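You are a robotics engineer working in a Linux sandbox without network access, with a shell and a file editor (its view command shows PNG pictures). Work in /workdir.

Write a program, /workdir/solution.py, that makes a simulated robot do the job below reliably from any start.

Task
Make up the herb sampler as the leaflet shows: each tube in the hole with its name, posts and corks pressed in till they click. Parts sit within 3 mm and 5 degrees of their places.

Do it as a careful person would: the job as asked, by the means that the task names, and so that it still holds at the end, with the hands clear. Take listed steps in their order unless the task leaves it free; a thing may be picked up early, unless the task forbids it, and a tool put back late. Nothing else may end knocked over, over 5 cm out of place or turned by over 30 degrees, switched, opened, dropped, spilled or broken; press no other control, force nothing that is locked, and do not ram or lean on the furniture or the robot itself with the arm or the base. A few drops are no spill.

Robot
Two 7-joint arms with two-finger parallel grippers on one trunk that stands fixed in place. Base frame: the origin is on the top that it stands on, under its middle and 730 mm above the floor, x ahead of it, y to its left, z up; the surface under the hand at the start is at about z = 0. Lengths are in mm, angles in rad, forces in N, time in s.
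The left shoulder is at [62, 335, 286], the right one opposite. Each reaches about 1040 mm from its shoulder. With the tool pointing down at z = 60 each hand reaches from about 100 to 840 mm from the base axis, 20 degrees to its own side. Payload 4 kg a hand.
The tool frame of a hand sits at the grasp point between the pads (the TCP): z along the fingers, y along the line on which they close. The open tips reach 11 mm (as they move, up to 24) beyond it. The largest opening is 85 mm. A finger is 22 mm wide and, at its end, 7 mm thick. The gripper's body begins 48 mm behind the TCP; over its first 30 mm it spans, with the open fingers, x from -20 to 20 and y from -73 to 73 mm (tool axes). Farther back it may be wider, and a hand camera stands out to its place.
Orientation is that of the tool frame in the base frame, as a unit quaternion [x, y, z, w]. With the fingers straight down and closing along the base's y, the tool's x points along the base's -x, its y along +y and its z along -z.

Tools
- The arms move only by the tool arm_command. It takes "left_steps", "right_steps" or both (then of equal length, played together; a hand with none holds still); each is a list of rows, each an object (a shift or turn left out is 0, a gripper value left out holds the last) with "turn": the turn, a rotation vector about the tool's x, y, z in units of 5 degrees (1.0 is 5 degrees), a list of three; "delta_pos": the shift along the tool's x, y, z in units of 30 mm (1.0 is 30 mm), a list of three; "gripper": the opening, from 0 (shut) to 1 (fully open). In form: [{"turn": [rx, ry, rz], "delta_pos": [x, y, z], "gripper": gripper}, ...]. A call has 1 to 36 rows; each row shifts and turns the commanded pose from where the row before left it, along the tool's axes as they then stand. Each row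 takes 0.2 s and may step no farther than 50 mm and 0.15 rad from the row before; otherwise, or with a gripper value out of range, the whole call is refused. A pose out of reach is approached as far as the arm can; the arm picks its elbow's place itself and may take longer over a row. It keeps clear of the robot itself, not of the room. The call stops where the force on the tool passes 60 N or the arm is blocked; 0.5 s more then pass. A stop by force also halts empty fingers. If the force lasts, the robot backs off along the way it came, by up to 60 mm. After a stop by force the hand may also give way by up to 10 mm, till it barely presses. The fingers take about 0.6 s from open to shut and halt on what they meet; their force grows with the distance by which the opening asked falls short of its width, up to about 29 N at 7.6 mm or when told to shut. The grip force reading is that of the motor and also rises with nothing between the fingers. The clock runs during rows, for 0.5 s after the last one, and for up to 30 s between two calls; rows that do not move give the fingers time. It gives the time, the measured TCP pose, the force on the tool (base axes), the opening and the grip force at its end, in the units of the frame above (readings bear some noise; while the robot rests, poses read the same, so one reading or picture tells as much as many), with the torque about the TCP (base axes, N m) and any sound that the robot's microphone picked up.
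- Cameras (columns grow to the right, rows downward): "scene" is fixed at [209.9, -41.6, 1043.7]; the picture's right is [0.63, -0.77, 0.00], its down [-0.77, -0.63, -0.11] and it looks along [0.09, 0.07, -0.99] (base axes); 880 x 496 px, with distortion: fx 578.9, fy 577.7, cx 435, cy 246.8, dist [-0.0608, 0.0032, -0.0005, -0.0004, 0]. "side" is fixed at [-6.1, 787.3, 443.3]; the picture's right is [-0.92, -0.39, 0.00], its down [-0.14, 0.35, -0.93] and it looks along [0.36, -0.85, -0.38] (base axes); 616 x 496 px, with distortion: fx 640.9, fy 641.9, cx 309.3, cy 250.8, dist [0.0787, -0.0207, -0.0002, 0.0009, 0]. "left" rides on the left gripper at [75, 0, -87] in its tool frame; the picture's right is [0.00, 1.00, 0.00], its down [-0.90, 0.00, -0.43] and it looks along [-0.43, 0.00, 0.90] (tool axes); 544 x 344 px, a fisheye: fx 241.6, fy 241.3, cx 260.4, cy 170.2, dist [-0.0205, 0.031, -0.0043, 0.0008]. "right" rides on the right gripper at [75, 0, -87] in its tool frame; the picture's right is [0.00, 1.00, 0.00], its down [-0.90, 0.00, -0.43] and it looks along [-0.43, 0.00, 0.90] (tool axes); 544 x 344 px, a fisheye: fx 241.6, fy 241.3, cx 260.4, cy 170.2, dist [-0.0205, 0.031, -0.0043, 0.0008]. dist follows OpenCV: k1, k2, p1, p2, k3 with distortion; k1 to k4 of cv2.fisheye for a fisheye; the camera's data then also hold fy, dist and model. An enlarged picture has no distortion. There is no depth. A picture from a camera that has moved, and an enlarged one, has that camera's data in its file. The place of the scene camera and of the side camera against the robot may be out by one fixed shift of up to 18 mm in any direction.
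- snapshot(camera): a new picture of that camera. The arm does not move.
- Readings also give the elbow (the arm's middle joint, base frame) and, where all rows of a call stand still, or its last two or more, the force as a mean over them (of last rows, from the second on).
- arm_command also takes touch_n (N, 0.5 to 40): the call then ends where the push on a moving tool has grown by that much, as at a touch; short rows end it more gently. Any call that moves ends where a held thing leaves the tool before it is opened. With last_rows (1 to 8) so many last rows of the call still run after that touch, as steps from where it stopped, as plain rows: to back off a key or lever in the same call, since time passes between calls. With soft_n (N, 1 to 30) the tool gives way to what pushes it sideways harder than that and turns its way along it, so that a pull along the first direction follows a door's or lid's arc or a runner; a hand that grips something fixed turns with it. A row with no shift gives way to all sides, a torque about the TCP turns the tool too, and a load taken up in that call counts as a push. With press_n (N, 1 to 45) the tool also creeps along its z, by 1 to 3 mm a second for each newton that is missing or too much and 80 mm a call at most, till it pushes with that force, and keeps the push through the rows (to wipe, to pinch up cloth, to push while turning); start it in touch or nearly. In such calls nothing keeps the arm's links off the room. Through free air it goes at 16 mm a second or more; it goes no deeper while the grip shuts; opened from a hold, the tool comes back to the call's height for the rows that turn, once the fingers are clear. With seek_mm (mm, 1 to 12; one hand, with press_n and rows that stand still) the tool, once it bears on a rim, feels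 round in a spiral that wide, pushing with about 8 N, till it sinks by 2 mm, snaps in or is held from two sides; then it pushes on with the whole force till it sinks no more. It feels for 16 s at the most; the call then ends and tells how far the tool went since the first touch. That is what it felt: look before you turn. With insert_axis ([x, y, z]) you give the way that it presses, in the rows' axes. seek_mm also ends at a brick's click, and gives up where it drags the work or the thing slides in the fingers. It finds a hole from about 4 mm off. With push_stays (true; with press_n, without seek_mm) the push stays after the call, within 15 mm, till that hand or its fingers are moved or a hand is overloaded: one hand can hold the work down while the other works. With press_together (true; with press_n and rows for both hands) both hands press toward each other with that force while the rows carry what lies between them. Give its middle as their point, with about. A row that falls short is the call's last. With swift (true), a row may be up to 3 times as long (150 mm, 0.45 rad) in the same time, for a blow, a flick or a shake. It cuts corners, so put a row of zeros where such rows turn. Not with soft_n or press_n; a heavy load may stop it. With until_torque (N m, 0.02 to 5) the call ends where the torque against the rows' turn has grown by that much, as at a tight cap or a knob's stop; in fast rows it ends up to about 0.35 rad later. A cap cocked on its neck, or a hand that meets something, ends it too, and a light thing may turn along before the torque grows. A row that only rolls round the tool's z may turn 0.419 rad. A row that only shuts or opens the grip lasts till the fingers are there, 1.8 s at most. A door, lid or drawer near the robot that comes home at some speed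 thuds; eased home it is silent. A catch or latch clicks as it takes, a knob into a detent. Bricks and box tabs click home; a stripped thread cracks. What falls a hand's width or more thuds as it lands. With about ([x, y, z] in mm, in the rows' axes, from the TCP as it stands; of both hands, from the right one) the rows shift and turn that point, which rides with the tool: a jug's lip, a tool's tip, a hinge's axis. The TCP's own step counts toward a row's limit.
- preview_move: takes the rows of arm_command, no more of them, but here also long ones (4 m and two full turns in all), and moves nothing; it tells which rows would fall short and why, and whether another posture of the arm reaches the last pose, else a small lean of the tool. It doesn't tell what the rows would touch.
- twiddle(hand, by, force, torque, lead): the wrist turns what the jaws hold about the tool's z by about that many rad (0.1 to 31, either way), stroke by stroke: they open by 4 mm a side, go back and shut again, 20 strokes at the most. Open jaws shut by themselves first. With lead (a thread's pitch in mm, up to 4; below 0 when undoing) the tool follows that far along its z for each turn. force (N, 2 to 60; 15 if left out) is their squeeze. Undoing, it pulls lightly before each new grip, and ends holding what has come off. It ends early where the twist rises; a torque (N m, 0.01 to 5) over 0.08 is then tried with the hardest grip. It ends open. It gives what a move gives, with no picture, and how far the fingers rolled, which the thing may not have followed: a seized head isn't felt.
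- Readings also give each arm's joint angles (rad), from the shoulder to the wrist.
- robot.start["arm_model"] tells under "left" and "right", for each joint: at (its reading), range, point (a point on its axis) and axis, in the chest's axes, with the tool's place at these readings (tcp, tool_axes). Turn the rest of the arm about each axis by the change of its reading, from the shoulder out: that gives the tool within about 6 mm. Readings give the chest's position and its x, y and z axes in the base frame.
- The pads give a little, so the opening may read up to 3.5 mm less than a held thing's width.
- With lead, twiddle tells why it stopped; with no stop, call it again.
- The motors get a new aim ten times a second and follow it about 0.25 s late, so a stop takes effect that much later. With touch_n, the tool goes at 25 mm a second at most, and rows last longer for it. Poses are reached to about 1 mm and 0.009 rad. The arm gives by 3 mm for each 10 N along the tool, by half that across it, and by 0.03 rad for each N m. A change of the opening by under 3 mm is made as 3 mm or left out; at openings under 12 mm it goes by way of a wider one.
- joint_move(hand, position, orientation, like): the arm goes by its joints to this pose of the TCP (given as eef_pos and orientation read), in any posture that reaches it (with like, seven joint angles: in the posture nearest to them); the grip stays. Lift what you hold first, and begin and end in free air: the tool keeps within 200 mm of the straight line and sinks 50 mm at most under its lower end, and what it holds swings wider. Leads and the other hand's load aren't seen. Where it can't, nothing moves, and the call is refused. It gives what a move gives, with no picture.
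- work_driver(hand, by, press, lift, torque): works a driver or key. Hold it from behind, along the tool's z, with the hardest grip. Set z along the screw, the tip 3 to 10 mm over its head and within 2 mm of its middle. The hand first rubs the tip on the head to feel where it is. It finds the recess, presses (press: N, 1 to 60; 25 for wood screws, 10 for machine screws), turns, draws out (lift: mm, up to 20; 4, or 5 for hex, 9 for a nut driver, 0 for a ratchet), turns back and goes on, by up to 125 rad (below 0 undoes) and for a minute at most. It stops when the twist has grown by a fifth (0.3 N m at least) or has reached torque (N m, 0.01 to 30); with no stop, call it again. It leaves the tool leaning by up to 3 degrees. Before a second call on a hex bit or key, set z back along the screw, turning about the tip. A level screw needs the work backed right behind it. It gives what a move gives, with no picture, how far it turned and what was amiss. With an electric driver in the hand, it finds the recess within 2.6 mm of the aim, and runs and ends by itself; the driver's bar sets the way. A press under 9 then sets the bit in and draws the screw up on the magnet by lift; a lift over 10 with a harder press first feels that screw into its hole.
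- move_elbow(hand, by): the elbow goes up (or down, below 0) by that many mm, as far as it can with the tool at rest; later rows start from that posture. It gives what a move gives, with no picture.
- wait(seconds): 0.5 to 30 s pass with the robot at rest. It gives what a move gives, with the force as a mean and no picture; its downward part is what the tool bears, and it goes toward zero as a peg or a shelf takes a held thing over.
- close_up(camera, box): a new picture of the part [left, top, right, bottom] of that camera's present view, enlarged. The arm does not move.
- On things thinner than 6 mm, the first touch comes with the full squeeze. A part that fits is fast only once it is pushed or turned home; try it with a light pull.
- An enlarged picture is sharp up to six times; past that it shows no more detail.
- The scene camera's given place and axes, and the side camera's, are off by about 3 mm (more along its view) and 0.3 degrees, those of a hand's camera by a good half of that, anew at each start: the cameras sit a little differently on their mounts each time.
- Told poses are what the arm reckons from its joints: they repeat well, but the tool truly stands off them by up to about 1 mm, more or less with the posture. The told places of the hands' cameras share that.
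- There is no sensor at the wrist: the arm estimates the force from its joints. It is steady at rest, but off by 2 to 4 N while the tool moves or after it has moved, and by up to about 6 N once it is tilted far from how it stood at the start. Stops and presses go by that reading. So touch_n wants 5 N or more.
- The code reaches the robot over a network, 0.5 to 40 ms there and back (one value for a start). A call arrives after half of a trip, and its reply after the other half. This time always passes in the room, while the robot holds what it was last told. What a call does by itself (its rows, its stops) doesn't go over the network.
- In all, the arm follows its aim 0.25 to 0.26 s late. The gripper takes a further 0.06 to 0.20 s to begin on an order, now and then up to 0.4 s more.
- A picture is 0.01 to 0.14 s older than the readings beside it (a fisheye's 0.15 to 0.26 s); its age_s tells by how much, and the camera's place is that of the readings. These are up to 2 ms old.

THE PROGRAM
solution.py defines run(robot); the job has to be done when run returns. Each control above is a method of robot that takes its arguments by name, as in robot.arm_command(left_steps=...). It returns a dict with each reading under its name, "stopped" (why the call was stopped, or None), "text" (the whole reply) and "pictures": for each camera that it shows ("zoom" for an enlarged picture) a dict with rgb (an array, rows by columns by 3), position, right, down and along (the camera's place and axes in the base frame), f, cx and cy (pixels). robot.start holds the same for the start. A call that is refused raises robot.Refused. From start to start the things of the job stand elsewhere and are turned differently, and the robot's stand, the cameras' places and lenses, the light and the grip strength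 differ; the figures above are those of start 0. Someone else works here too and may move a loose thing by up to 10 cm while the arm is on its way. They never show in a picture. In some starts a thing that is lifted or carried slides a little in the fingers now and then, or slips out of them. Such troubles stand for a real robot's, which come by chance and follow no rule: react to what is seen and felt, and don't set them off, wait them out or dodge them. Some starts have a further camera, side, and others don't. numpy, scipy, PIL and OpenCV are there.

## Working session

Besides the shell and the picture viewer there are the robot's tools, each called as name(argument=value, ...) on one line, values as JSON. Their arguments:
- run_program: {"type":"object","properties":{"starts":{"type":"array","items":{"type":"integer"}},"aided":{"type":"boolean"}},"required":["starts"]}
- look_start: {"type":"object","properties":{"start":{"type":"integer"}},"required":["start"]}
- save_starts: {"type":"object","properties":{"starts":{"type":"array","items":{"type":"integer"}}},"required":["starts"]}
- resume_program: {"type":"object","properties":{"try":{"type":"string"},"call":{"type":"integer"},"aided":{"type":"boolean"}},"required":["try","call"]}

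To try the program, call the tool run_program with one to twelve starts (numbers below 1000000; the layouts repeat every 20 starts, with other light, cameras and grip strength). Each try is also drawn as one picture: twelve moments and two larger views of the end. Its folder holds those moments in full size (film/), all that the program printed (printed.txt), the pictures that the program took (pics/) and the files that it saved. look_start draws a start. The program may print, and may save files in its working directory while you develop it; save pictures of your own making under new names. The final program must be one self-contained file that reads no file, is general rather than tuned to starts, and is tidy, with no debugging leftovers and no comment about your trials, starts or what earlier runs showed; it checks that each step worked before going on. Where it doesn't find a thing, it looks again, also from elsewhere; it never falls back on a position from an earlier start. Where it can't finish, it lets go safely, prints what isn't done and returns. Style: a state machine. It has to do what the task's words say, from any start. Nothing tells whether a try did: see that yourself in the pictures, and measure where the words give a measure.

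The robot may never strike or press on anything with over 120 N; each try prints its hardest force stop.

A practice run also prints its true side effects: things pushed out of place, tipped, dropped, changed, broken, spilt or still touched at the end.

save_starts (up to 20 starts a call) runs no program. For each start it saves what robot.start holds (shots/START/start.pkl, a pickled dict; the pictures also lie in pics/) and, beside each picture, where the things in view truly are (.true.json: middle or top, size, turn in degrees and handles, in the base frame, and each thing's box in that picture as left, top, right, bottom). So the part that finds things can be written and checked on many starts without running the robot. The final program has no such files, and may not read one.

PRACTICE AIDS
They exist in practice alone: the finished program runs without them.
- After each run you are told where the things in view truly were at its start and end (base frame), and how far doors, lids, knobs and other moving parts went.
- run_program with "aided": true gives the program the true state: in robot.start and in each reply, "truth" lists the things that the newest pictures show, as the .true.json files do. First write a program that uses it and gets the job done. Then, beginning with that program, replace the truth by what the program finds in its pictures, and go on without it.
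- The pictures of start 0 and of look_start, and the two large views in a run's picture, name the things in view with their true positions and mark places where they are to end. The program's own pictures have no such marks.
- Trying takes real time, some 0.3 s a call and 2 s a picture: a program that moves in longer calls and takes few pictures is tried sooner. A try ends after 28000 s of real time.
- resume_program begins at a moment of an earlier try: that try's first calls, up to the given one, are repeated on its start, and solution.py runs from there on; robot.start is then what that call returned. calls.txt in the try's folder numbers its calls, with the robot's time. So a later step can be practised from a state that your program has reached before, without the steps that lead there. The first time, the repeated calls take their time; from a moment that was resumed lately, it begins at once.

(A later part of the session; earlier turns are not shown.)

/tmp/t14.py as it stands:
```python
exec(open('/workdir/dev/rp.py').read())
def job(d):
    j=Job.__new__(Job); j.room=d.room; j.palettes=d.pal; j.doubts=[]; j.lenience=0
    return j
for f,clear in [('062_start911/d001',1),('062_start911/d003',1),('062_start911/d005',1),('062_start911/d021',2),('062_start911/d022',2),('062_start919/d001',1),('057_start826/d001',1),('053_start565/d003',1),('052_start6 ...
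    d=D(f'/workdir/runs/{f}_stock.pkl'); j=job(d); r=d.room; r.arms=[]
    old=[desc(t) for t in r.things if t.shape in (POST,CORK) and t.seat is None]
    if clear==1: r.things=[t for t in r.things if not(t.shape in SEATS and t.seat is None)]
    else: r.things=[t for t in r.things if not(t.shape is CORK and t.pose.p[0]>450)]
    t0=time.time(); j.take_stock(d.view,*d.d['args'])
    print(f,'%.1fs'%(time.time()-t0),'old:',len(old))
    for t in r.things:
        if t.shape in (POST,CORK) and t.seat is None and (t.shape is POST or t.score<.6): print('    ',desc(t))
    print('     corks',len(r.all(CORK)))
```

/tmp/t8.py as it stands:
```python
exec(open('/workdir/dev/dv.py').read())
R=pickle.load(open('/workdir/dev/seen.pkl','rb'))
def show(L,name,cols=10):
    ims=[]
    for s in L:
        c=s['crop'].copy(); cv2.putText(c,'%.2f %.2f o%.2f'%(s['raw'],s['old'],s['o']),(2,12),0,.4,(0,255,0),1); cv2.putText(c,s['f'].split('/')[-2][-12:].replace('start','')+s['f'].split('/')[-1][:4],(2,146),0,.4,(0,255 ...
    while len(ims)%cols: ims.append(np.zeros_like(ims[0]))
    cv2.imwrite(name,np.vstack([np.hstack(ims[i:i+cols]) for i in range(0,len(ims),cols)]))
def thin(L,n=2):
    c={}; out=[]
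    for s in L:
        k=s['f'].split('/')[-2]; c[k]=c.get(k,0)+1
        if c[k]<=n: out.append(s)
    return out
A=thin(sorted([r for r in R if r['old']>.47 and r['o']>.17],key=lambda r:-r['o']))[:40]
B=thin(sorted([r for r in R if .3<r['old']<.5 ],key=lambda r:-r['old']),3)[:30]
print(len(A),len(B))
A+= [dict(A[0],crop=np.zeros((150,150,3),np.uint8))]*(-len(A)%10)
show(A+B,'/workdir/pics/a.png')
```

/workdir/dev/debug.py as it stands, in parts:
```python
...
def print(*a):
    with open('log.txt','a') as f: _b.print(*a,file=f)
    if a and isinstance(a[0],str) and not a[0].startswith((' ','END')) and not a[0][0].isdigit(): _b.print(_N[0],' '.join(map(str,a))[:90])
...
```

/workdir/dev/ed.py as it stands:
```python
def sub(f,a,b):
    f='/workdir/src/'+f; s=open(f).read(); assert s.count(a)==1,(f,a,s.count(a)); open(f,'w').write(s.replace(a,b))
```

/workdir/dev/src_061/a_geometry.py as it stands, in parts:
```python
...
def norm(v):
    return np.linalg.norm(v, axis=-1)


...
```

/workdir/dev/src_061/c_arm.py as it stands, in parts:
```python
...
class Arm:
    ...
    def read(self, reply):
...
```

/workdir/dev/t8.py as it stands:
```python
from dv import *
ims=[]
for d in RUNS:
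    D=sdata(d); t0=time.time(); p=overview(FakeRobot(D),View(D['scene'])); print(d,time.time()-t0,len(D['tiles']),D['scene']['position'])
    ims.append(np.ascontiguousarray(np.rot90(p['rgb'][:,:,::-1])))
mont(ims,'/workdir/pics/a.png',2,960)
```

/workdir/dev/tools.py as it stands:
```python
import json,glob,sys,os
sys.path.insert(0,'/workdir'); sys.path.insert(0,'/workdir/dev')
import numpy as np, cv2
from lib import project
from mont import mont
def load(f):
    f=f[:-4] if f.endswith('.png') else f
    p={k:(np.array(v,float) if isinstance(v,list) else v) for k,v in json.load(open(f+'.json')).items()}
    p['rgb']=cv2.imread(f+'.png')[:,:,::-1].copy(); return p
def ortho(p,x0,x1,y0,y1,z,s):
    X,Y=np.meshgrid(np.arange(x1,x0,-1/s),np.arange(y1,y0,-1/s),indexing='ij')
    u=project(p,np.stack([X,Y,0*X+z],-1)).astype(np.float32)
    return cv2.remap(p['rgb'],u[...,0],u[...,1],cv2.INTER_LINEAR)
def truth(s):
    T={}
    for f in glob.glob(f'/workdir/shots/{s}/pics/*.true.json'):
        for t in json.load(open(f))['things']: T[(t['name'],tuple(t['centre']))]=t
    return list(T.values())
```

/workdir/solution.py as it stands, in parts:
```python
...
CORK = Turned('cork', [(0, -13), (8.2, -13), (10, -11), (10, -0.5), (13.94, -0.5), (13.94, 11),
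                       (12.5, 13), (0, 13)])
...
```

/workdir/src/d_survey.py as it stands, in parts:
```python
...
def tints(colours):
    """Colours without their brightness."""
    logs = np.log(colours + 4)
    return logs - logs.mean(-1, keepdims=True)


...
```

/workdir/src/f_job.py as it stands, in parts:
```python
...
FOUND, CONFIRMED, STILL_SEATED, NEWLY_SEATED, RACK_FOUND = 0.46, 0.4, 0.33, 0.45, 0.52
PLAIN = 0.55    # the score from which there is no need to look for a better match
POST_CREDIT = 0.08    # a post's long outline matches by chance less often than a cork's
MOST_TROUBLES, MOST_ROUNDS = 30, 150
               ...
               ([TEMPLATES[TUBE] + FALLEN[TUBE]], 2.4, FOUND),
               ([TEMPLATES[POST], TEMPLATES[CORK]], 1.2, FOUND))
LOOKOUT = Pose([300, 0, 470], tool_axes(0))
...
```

```bash
cd /workdir && sed -n 384,410p runs/063_start1011/log.txt | cut -c1-170; echo ...; sed -n 481,560p runs/063_start1011/log.txt | grep -v "^      " | cut -c1-170; echo == 1031; sed -n 444,490p runs/063_start1031/log.txt | grep -v "^      "| cut -c1-170;  ls runs/063_start1011 | grep '^v' | tail -32 | tr '\n' ' '; cat dev/vv.sh; cat src/e_plan.py
```

```text
593 t766 c115 GRASP
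       F [1.5, -0.1, -0.6]
    feel 10N from [ 7.9  -0.21 30.49] to [-0.2   0.39  0.39] 
grasp: the fingers did not get hold of the cork
601 t776 c115 RECOVER
603 t778 c115 SURVEY
    cork [ 318.8 -392.5   22.8] tilt 0.0 az 0 sc 0.77 
    cork [ 338.6 -268.9   22.8] tilt 0.0 az 0 sc 0.73 
    cork [ 267.6 -251.4   22.8] tilt 0.0 az 0 sc 0.72 
620 t782 c124 CALIBRATE
    fix [array([-1.91, -0.55, -0.32]), array([-1.74,  0.03,  0.33])] base [270.7 -59.   21. ] tilt 0.0 az -90 sc 0.91 board [330.6 -58.3   5. ] tilt 0.0 az 90 sc 0.70
620 t782 c124 CHOOSE
620 t782 c124 INSPECT
    seat 0 rail ('0.83', True, None, array([0., 0., 0.]))
    seat 0 tube ('0.72', np.True_, None, array([0., 0., 0.]))
    seat 1 tube ('0.77', np.True_, None, array([0., 0., 0.]))
    seat 2 tube ('0.70', np.True_, None, array([0., 0., 0.]))
    seat 3 tube ('0.73', np.True_, None, array([0., 0., 0.]))
    seat 4 tube ('0.75', np.True_, None, array([0., 0., 0.]))
    seat 0 cork None
    seat 1 cork None
    seat 2 cork None
    seat 3 cork None
645 t808 c126 CHOOSE
645 t808 c126 SEARCH
    cork [ 318.8 -392.5   22.8] tilt 0.0 az 0 sc 0.77 
    cork [ 338.6 -268.9   22.8] tilt 0.0 az 0 sc 0.73 
...
grasp: the fingers met something on the way to the cork
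764 t944 c150 RECOVER
766 t946 c150 SURVEY
    cork [ 267.6 -251.4   22.8] tilt 0.0 az 0 sc 0.71 
783 t950 c158 CALIBRATE
    fix [array([-1.91, -0.55, -0.32]), array([-1.74,  0.03,  0.33])] base [270.7 -59.   21. ] tilt 0.0 az -90 sc 0.91 board [330.6 -58.3   5. ] tilt 0.0 az 90 sc 0.70
783 t950 c158 CHOOSE
783 t950 c158 INSPECT
    seat 0 rail ('0.81', True, None, array([0., 0., 0.]))
    seat 0 tube ('0.72', np.True_, None, array([0., 0., 0.]))
    seat 1 tube ('0.77', np.True_, None, array([0., 0., 0.]))
    seat 2 tube ('0.65', np.True_, None, array([0., 0., 0.]))
    seat 3 tube ('0.66', np.True_, None, array([0., 0., 0.]))
    seat 4 tube ('0.74', np.True_, None, array([0., 0., 0.]))
    seat 0 cork None
    seat 1 cork None
805 t974 c160 CHOOSE
805 t974 c160 SEARCH
    cork [ 267.6 -251.4   22.8] tilt 0.0 az 0 sc 0.71 
    cork [ 267.6 -251.4   22.8] tilt 0.0 az 0 sc 0.71 
    cork [ 267.6 -251.4   22.8] tilt 0.0 az 0 sc 0.71 
    cork [ 267.6 -251.4   22.8] tilt 0.0 az 0 sc 0.71 
    cork [ 474.3 -175.7   13.1] tilt 0.0 az 0 sc 0.52 
827 t1001 c172 CHOOSE
    plan 1.9 right [ 472.  -171.7   35.6] (-60,-15) open 42 cork [ 474.3 -175.7   13.1] tilt 0.0 az 0 sc 0.52 herb None
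827 t1001 c173 APPROACH
    seen cork [ 467.  -171.6   10.3] tilt 68.0 az -3 sc 0.62 moved [-7.4  4.  -2.8] 
    plan 20.9 left [ 468.3 -171.7   25.5] (-183,15) open 42 cork [ 467.  -171.6   10.3] tilt 68.0 az -3 sc 0.62 herb None
832 t1011 c178 APPROACH
    seen cork [ 466.3 -170.6   11.1] tilt 68.0 az -2 sc 0.69 moved [-0.7  1.1  0.8] 
    plan 20.7 left [ 467.6 -170.6   26.4] (-182,15) open 42 cork [ 466.3 -170.6   11.1] tilt 68.0 az -2 sc 0.69 herb None
841 t1028 c184 GRASP
    feel 10N from [-8.31  0.85 31.45] to [-0.01 -0.05  0.25] 
847 t1040 c184 CARRY
    placing 3.1 seat None [414.  -22.   37.8] (-120,-7)
    load w28.1 [-0.39  0.23 -0.15] [-0.1  2.4 -0.4] sc 0.62 
852 t1045 c185 SET_DOWN
    feel 7N from [-0.06  0.3  12.32] to [-0.06  0.5   0.02] 
856 t1050 c185 CHOOSE
    plan 2.6 right [ 271.5 -253.7   45.3] (-30,15) open 42 cork [ 267.6 -251.4   22.8] tilt 0.0 az 0 sc 0.71 herb None
856 t1050 c186 APPROACH
    seen cork [ 267.1 -251.7   22.7] tilt 0.0 az 0 sc 0.86 moved [-0.4 -0.3 -0.2] 
    plan 2.4 right [ 271.1 -254.    45.1] (-30,15) open 42 cork [ 267.1 -251.7   22.7] tilt 0.0 az 0 sc 0.86 herb None
865 t1064 c187 GRASP
    feel 10N from [ 6.79 -3.47 31.32] to [ 0.79 -0.07 -0.48] 
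871 t1071 c187 CARRY
    placing 0.4 seat 0 [272.   19.8 158.4] (-60,15)
    load w27.5 [0.02 0.1  0.26] [-0. -0. -0.] sc 0.63 
877 t1076 c188 INSERT
    rack [0.6  0.24 0.  ] 0.06 deg sc 0.75
    mouth [-0.41  0.58  0.16] sc 0.66
    feel 8N from [-0.51  0.17 21.69] to [ 0.39 -0.63  6.69] TOUCH
887 t1086 c188 CHOOSE
887 t1086 c188 PRESS
    feel 26N from [-0.09 -0.56 22.45] to [ 1.61  2.44 13.35] 
894 t1094 c188 CHOOSE
    plan 10.3 left [417.4 -16.2  37.5] (-120,-38) open 42 cork [410.5 -28.1  23.9] tilt 90.0 az 60 sc 0.62 herb None
894 t1094 c189 APPROACH
    seen cork [410.2 -26.1  24. ] tilt 90.0 az 60 sc 0.67 moved [-0.3  2.   0. ] 
    plan 10.0 left [417.  -14.1  37.5] (-120,-38) open 42 cork [410.2 -26.1  24. ] tilt 90.0 az 60 sc 0.67 herb None
903 t1108 c192 GRASP
    feel 10N from [ 9.2  16.82 24.79] to [-0.1   0.82  0.19] 
909 t1116 c192 CARRY
    placing 1.5 seat None [ 367.6 -106.4   37.4] (60,52)
    load w28.1 [-0.05  0.34 -0.  ] [-0. -0. -0.] sc 0.74 
923 t1134 c192 SET_DOWN
    feel 7N from [-0.33  0.47 12.24] to [ 0.87 -0.73 -0.56] 
927 t1140 c192 CHOOSE
    plan 0.8 right [ 364.8 -120.5   45.4] (-30,15) open 42 cork [ 360.8 -118.2   23. ] tilt 0.0 az 0 sc 0.74 herb None
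927 t1140 c193 APPROACH
    seen cork [ 360.3 -118.9   22.8] tilt 0.0 az 0 sc 0.74 moved [-0.5 -0.7 -0.2] 
    plan 0.6 right [ 364.3 -121.2   45.3] (-30,15) open 42 cork [ 360.3 -118.9   22.8] tilt 0.0 az 0 sc 0.74 herb None
== 1031
grasp: the fingers met something on the way to the cork
693 t882 c124 RECOVER
695 t884 c124 SURVEY
715 t888 c132 CALIBRATE
    fix [array([ 0.35,  0.84, -0.99]), array([ 0.02,  0.12, -4.76])] base [270.9 -59.7  21. ] tilt 0.0 az -90 sc 0.84 board [330.6 -59.5   5. ] tilt 0.0 az 90 sc 0.72
715 t888 c132 CHOOSE
715 t888 c132 INSPECT
    seat 0 rail ('0.86', True, None, array([0., 0., 0.]))
    seat 0 tube ('0.66', np.True_, None, array([0., 0., 0.]))
    seat 1 tube ('0.78', np.True_, None, array([0., 0., 0.]))
    seat 2 tube ('0.67', np.True_, None, array([0., 0., 0.]))
    seat 3 tube ('0.68', np.True_, None, array([0., 0., 0.]))
    seat 4 tube ('0.76', np.True_, None, array([0., 0., 0.]))
    seat 1 cork None
735 t910 c133 CHOOSE
735 t910 c133 SEARCH
    cork [ 474.9 -176.9   13.1] tilt 0.0 az 0 sc 0.49 
756 t939 c147 CHOOSE
    plan 4.1 right [ 470.9 -174.6   35.6] (-210,15) open 42 cork [ 474.9 -176.9   13.1] tilt 0.0 az 0 sc 0.49 herb None
756 t939 c147 APPROACH
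    seen cork [ 465.2 -170.1   11.9] tilt 68.0 az -3 sc 0.64 moved [-9.7  6.8 -1.2] 
    plan 22.5 right [ 473.6 -170.5   27.1] (-3,15) open 42 cork [ 465.2 -170.1   11.9] tilt 68.0 az -3 sc 0.64 herb None
761 t946 c153 APPROACH
    seen cork [ 466.3 -170.3   11. ] tilt 68.0 az -3 sc 0.70 moved [ 1.1 -0.2 -0.9] 
    plan 22.4 right [ 474.8 -170.7   26.3] (-3,15) open 42 cork [ 466.3 -170.3   11. ] tilt 68.0 az -3 sc 0.70 herb None
773 t966 c158 GRASP
    feel 10N from [ 8.64  0.41 30.64] to [-1.26 -0.09  1.54] 
779 t978 c158 CARRY
    placing 2.8 seat None [ 298.  -320.8   36. ] (-240,-53)
    load w27.4 [-0.82  0.5  -0.56] [ 0.  -0.1 -0. ] sc 0.72 
786 t991 c158 SET_DOWN
    feel 7N from [ 0.42 -0.12 12.3 ] to [ 0.62 -0.32  0.1 ] 
790 t996 c158 CHOOSE
    plan 1.7 right [ 296.2 -309.7   45.4] (-180,-15) open 42 cork [ 291.6 -309.7   23. ] tilt 0.0 az 0 sc 0.72 herb None
790 t996 c159 APPROACH
    seen cork [ 294.2 -311.8   22.6] tilt 0.0 az 0 sc 0.71 moved [ 2.6 -2.1 -0.4] 
    plan 1.5 right [ 298.8 -311.8   45.1] (-180,-15) open 42 cork [ 294.2 -311.8   22.6] tilt 0.0 az 0 sc 0.71 herb None
796 t1002 c160 GRASP
    feel 10N from [ 8.    0.08 30.14] to [-0.4  -0.02  0.44] 
802 t1009 c160 CARRY
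    placing 0.4 seat 1 [270.6 -13.9 159.3] (-105,-15)
    load w27.7 [-0.13 -0.21 -0.13] [-0.  -0.5  0. ] sc 0.63 
809 t1016 c161 INSERT
    rack [0.06 0.24 0.  ] 0.00 deg sc 0.83
v089_stock.jpg v090_seat.jpg v091_seat.jpg v092_seat.jpg v093_seat.jpg v094_seat.jpg v095_seat.jpg v096_seat.jpg v097_seat.jpg v098_stock.jpg v099_stock.jpg v100_stock.jpg v101_stock.jpg v102_seen.jpg v103_seen.jpg v104_load.jpg v105_seen.jpg v106_load.jpg v107_rack.jpg v108_mouth.jpg v109_seen.jpg v110_load.jpg v111_seen.jpg v112_load.jpg v113_rack.jpg v114_mouth.jpg v115_seat.jpg v116_seat.jpg v117_seat.jpg v118_seat.jpg v119_seat.jpg v120_seat.jpg #!/bin/bash
# montage of the overlay pictures of a run: vv.sh RUN GLOB [cols] [width]
cd /workdir/runs/$1; python3 /workdir/mont.py /workdir/pics/a.png ${3:-4} ${4:-420} $(ls v*.jpg | grep -E "$2" | head -${P:-16})


# ---------------------------------------------------------------- planning grasps

@dataclass
class Handling:
    """How a kind of part is gripped and put in."""
    width: float        # between the pads
    depths: tuple       # how far the fingertips go past the grip: upright, lying, upside down
    points: tuple       # the points along the part that may be gripped, the best first
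    most_tilt: float    # of the tool, when it puts the part into its seat
    pitches: tuple      # how it may be put down on the way: upright or lying
    sink: float         # how far it goes into its seat
    slack: float        # how far short of its seat it may stop and still be in
    push: float         # N, on the way in
    outlook: tuple      # how far above and beside its seat it waits while the camera aims


HANDLING = {POST: Handling(18, (8, 8, 0.5), (6, 14, -4, -14, 1), 56, (90, -90), 11, 4, 10,
                           (75, 0)),
            RAIL: Handling(42, (4, 4, 4), (0, 21, -21, 42, -42), 20, (), 11, 2.8, 8, (40, 75)),
            TUBE: Handling(25, (12, 12, 12), (38, 47), 56, (0, 90, -90), 71.5, 4, 8, (95, 0)),
            CORK: Handling(28, (6, 10, 8.5), (5.3,), 20, (0, 90, -90), 12.5, 6, 8, (45, 0))}
TILTS = (0, 15, -15, 30, -30, 38, -38, 45, -45, 52)
WIDE_GAP = 14.0
# Ways to find room for the fingers: how much wider than the part they open, how high their tips
# stay over the ground (the last clears a ring or the board's edge), their least gap, the cost.
FINGER_ROOM = ((WIDE_GAP, 2, 1.5, 0), (7, 2, 1.5, 2), (WIDE_GAP, 10.7, 0, 4))
BRUSHING = 4.5      # how much less of a gap will do where there is no other way
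HOVER = 60.0
DETOUR_COST = {None: 0, 0: 7, 90: 14, -90: 14}


@dataclass
class Grasp:
    cost: float
    arm: Arm
    thing: Thing
    tool: Pose
    load: Thing
    opening: float
    nudge: object = None    # the tool's shift, if it is only to push something with shut fingers

    def back(self, distance):
        return self.tool @ Pose(-distance * UP)


@dataclass
class Placing:
    cost: float
    target: Pose
    seat: int


def grip_on(thing, yaw, tilt, along, lift=2.0):
    """The tool pose that grips a thing at a point along it, and the thing as it is then held."""
    shape, handling, axes = thing.shape, HANDLING[thing.shape], tool_axes(yaw, tilt)
    pitch = np.degrees(np.arctan2(thing.pose.axis @ heading(yaw), thing.pose.axis[2]))
    part = Pose(thing.pose.p, leaning(yaw, pitch if thing.top_known else pitch % 180))
    depth = handling.depths[round(abs(pitch) / 90)]
    tips = part.world(along * (X if shape is RAIL else UP)) + depth * axes[:, 2]
    ground = part.p[2] - shape.height(pitch)
    tips[2] = max(tips[2], ground + lift + 11 * abs(np.sin(np.radians(tilt))))
    tool = Pose(tips - fingertip(handling.width) * axes[:, 2], axes)
    return tool, replace(thing, pose=tool.inverse() @ part, former=thing.former + (thing.pose,))


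def tilt_cost(tilt):
    return 0.6 * (tilt / 45) ** 2 + 1.0 * (tilt < -20)


class Planner:
    """Chooses grasps, and the places where they bring a part."""

    def __init__(self, room):
        self.room = room

    def next_step(self, things):
        """What to do about the things: grasp one, push it clear, grasp it with the fingers
        brushing its neighbours, or take a neighbour away."""
        return (self.best_grasp(things) or self.nudging(things) or
                self.best_grasp(things, BRUSHING) or self.clearing(things))

    def best_grasp(self, things, slack=0.0):
        """The grasp that brings one of the things into its seat, or nearer to that."""
        options = [(grasp.cost + DETOUR_COST[pitch], pitch, grasp)
                   for arm, thing in itertools.product(self.room.arms, things)
                   for grasp in self.grasps(arm, thing, slack)
                   for pitch in self.ends(grasp.load, thing)]
        best, found = None, 0
        for cost, pitch, grasp in sorted(options, key=lambda option: option[0]):
            if found == 8 or best and cost >= best.cost:
                break
            placing = self.placing(grasp.arm, grasp.load, pitch, grasp.thing)
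            if placing:
                found += 1
                if not best or cost + placing.cost < best.cost:
                    best = replace(grasp, cost=cost + placing.cost)
        return best

    def clearing(self, things):
        """The grasp that takes away the nearest cork that may be in the way of the things."""
        gaps = {cork: min(thing.distance(cork.pose.p) for thing in things)
                for cork in self.room.all(CORK) if cork.seat is None and cork not in things}
        grasps = (self.best_grasp([cork]) for cork in sorted(gaps, key=gaps.get) if gaps[cork] < 70)
        return next(filter(None, grasps), None)

    def nudging(self, things):
        """The way to push one of the things, or the rail beside it, so that it can be grasped."""
        pairs = [(thing, pushed) for thing in things for pushed in self.room.things
                 if pushed is thing or pushed.shape is RAIL and pushed.distance(thing.pose.p) < 50]
        for reach in (30, 60, 90):
            options = [nudge for thing, pushed in pairs for shift in self.slides(pushed, reach)
                       for nudge in self.nudges(thing, pushed, shift) if np.isfinite(nudge.cost)]
            if options:
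                return min(options, key=lambda nudge: nudge.cost)
        return None

    def slides(self, thing, reach):
        """The free shifts of a thing that lies loose; a round one would roll if pushed sideways."""
        room, lies = self.room, thing.seat is None and abs(thing.lengthwise[2]) < 0.5
        for turn in range(0, 360, 90 if thing.shape is RAIL else 180) if lies else ():
            shift = reach * heading(azimuth(thing.lengthwise) + turn)
            balls = thing.balls() + np.linspace(0, np.r_[shift, 0], 13)[:, None]
            gaps = np.minimum(room.clearance(balls, [thing]), room.fixed_clearance(balls, None))
            same_ground = room.inside(thing.pose.p) * room.inside(thing.pose.p + shift) > 0
            if same_ground and gaps.min() > gaps[0] - 2:
                yield shift

    def nudges(self, thing, pushed, shift):
        """The ways to shift something from behind, if a thing can then be grasped."""
        start, pushed.pose = pushed.pose, pushed.pose.moved(shift)
        grasp, pushed.pose = self.best_grasp([thing]), start
        shape, lengthwise = pushed.shape, abs(unit(shift) @ pushed.lengthwise) > 0.5
        rear = start.p - ((shape.size if lengthwise else shape.radius) + 18) * unit(shift)
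        rear[2] -= shape.height(90 * (shape is not RAIL))
        way, yaw = shift + 6 * unit(shift), azimuth(shift)
        for arm, lift in itertools.product(self.room.arms if grasp else (), (3, 11.5)):
            tools = [Pose(rear + aside * heading(yaw + 90) + (lift + fingertip(0)) * UP,
                          tool_axes(yaw + turn))
                     for turn in range(0, 360, 90) for aside in (0, -7, 7)[:3 if turn % 180 else 1]]
            costs = np.max([arm.costs([tool.moved(share * way) for tool in tools], 0, [pushed],
                                      least_gap=0) for share in np.linspace(0, 1, 6)], axis=0)
            for cost, tool in zip(costs, tools):
                yield Grasp(grasp.cost + cost + 0.4 * lift, arm, thing, tool, None, 0, way)

    def best_placing(self, arm, aside):
        """Where to bring the part that an arm holds; aside rules out its seats."""
        for pitch in self.ends(arm.load):
            placing = not (aside and pitch is None) and self.placing(arm, arm.load, pitch)
            if placing:
                return placing
        return None

    def grasps(self, arm, thing, slack):
        """For each way of holding a thing, the handiest grasp that is clear."""
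        handling = HANDLING[thing.shape]
        sides = ([range(0, 360, 15)] if abs(thing.lengthwise[2]) > 0.97 else
                 [[azimuth(thing.lengthwise)], [azimuth(thing.lengthwise) + 180]])
        ways = itertools.product(sides, (0,) if thing.shape is RAIL else TILTS,
                                 enumerate(handling.points))
        for yaws, tilt, (rank, along) in ways:
            guess = 0 if thing.top_known else 3 * (heading(yaws[0]) @ thing.pose.axis < 0)
            may_stay_high = tilt == 0 and thing.shape in (TUBE, CORK)
            for gap, lift, least_gap, extra in FINGER_ROOM[:3 if may_stay_high else 2]:
                tools, loads = zip(*(grip_on(thing, yaw, tilt, along, lift) for yaw in yaws))
                costs = arm.costs(tools, handling.width + gap, [thing], HOVER,
                                  least_gap=least_gap - slack)
                costs += extra + guess + 0.3 * rank + tilt_cost(tilt) + 0.15 * arm.effort(tools)
                k = np.argmin(costs)
                if np.isfinite(costs[k]):
                    yield Grasp(costs[k], arm, thing, tools[k], loads[k], handling.width + gap)
                    break

    def ends(self, load, thing=None):
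        """How a held part can be put down: in a seat (None), or elsewhere at some pitch."""
        handling = HANDLING[load.shape]

        def tilt(pitch):
            return abs(tool_angles(leaning(0, pitch) @ load.pose.R.T)[1])
        seats = [None] if self.seats(load, thing) and tilt(0) < handling.most_tilt else []
        return seats + [pitch for pitch in handling.pitches if tilt(pitch) < 58]

    def seats(self, load, thing):
        return [number for number in self.room.free_seats(load.shape, thing)
                if load.shape is not TUBE or number == load.herb]

    def placing(self, arm, load, pitch, thing=None):
        """The handiest way to put a load into a seat, or down elsewhere at a pitch."""
        shape, opening = load.shape, HANDLING[load.shape].width + WIDE_GAP
        if pitch is None:
            options = [Placing(0, self.room.seat(shape, number) @ Pose(R=leaning(yaw)), number)
                       for number in self.seats(load, thing)
                       for yaw in range(0, 360, 180 if shape is RAIL else 15)]
            onward = 0
        else:
            options, onward = self.spare_places(load, pitch, thing)
        if not options:
            return None
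        tools = [option.target @ load.pose.inverse() for option in options]
        lowest = -3 if thing else -6    # a part never sits in the fingers quite as was planned
        costs = (arm.costs(tools, opening, [thing], lowest=lowest) + onward +
                 tilt_cost(tool_angles(tools[0].R)[1]) + 0.1 * arm.effort(tools))
        k = np.argmin(costs)
        return replace(options[k], cost=costs[k]) if np.isfinite(costs[k]) else None

    def spare_places(self, load, pitch, thing):
        """Ways to put a part down, and how handy it is to take it up from there. To put it
        down as it has lain before would get it nowhere."""
        shape, handling = load.shape, HANDLING[load.shape]
        options = [Placing(cost, Pose(spot + shape.height(pitch) * UP, leaning(yaw, pitch)), None)
                   for spot, cost in self.free_spots(shape, thing) for yaw in range(0, 360, 30)]
        costs = []
        for turn, tilt in ((0, 45), (180, -45)) if options and pitch else ():
            tools, loads = zip(*(grip_on(load.at(option.target), azimuth(option.target.axis) + turn,
                                         tilt, handling.points[0]) for option in options))
            for arm in self.room.arms:
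                seating = self.placing(arm, loads[0], None, thing)
                costs.append(arm.costs(tools, handling.width + WIDE_GAP, [thing], HOVER) +
                             tilt_cost(tilt) + (min(seating.cost, 8) if seating else 8))
        repeats = [sum(norm(pose.p - option.target.p) < 60 and
                       abs(pose.axis @ option.target.axis) > 0.7 for pose in load.former)
                   for option in options]
        return options, (np.min(costs or [0], axis=0).clip(0, 25) + 8 * np.array(repeats) +
                         [option.cost for option in options])

    def free_spots(self, shape, thing):
        """Places with room around them, and their costs: on the board and roomy is best."""
        room = self.room
        spots = room.board.pose.world(list(itertools.product(
            range(-460, 341, 10), range(-170, 121, 10), [0])))
        inside = room.inside(spots)
        spots[:, 2] = BOARD_TOP * (inside > 0)
        balls = np.c_[spots + 10 * UP, np.full(len(spots), shape.size)][:, None]
        gaps = np.minimum(room.clearance(balls, [thing]), abs(inside) - shape.size + 15)
        costs = 3 * ramp(1 - gaps / 40) + (inside < 0) + norm(spots - room.base.pose.p) / 400
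        free, chosen = gaps > 12, []
        while free.any() and len(chosen) < 20:
            k = np.argmin(np.where(free, costs, np.inf))
            chosen.append((spots[k], costs[k]))
            free &= norm(spots - spots[k]) > 55
        return chosen
```

```bash
cd /workdir && cat > /tmp/t15.py <<'E'
exec(open('/workdir/dev/dv.py').read())
S=sum((pickle.load(open(f'/workdir/dev/set{k}.pkl','rb')) for k in (0,1)),[])
def off(T,w,lo=1.1,hi=1.8):
    return np.percentile(norm(T-np.outer(np.clip(T@w/(w@w),lo,hi),w)),75)
for s in S: s['o']=off(tints(s['cols'][0.7]),s['wood'],1.1 if s['shape']=='post' else 1); s['old']=s['raw']-2*max(s['o']-.06,0)+.08*(s['shape']=='post')
exec(open('/tmp/t8.py').read().split("def show")[1].join(['def show','']).split('A=thin')[0])
by={}
for s in S: by.setdefault(s['f'],[]).append(s)
B=[s for s in S if s['shape']=='cork' and .35<s['old']<.52 and not any(o['old']>s['old'] and norm((o['p']-s['p'])[:2])<(24 if o['shape']=='cork' else 40) for o in by[s['f']])]
print(len(B))
B=thin(sorted(B,key=lambda r:-r['old']),3)[:60]
show(B,'/workdir/pics/a.png')
E
python3 /tmp/t15.py
```

```text
72
```

View /workdir/pics/a.png

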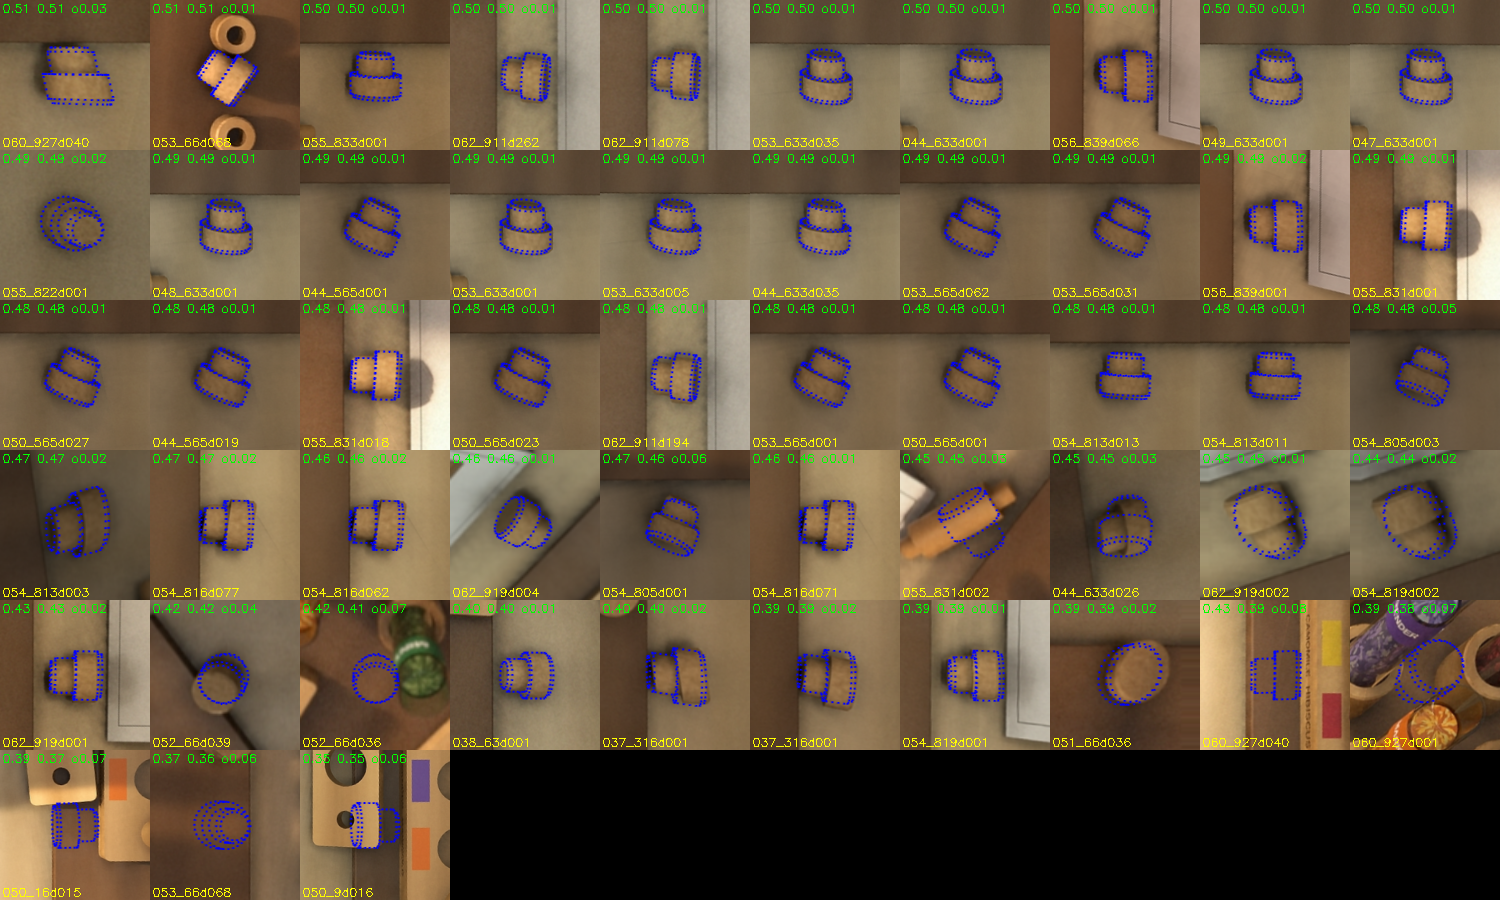

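```bash
cd /workdir && cat > /tmp/e4.py <<'E'
exec(open('dev/ed.py').read())
sub('f_job.py','TEMPLATES[CORK]], 1.2, FOUND))','TEMPLATES[CORK]], 1.2, FOUND - 0.05))')
sub('f_job.py','POST_CREDIT = 0.08','POST_CREDIT = 0.05')
E
python3 /tmp/e4.py; awk 'length>100' src/*.py; python3 /tmp/t14.py | grep -v "cork \["; dev/build.sh final; cp solution.py dev/final_064.py; rm -rf dev/src_064; cp -r src dev/src_064
```

```text
062_start911/d001 12.6s old: 7
     post [ 297.49 -338.32   18.84] tilt 90.0 az -114.3 sc 0.66
     post [ 484.03 -265.48    8.87] tilt 90.0 az -113.5 sc 0.45
     corks 5
062_start911/d003 13.0s old: 7
     post [ 286.19 -341.59   18.85] tilt 90.0 az -114.3 sc 0.67
     post [ 472.94 -268.89    8.87] tilt 90.0 az -112.6 sc 0.49
     corks 5
062_start911/d005 13.0s old: 7
     post [ 286.17 -341.59   18.85] tilt 90.0 az -114.3 sc 0.67
     post [ 473.06 -268.93    8.87] tilt 90.0 az -112.7 sc 0.47
     corks 5
062_start911/d021 4.0s old: 6
     post [ 286.2  -341.59   18.84] tilt 90.0 az -114.2 sc 0.62
     post [ 474.12 -269.04    9.1 ] tilt 90.0 az -109.4 sc 0.50
     corks 5
062_start911/d022 4.3s old: 6
     post [ 286.2  -341.59   18.84] tilt 90.0 az -114.2 sc 0.62
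     post [ 472.59 -267.83    8.82] tilt 90.0 az -110.5 sc 0.65
     corks 4
062_start919/d001 12.3s old: 6
     post [ 432.59 -310.45   18.85] tilt 90.0 az -12.7 sc 0.70
     post [ 316.54 -126.26   18.8 ] tilt 90.0 az -131.4 sc 0.66
     corks 5
057_start826/d001 11.7s old: 6
     post [ 272.08 -127.26   18.77] tilt 90.0 az -43.3 sc 0.65
     post [393.   -99.55  18.92] tilt 90.0 az -34.4 sc 0.51
     corks 5
053_start565/d003 13.4s old: 6
     post [ 390.83 -192.51   18.84] tilt 90.0 az -179.5 sc 0.79
     post [ 476.6  -171.64    9.07] tilt 90.0 az 179.3 sc 0.47
     corks 5
052_start66/d115 11.7s old: 5
     corks 5
060_start929/d001 12.8s old: 7
     post [ 368.18 -385.55   18.9 ] tilt 90.0 az -104.6 sc 0.79
     post [ 429.37 -130.12   18.78] tilt 90.0 az -135.2 sc 0.78
     corks 5
2071 solution.py
```

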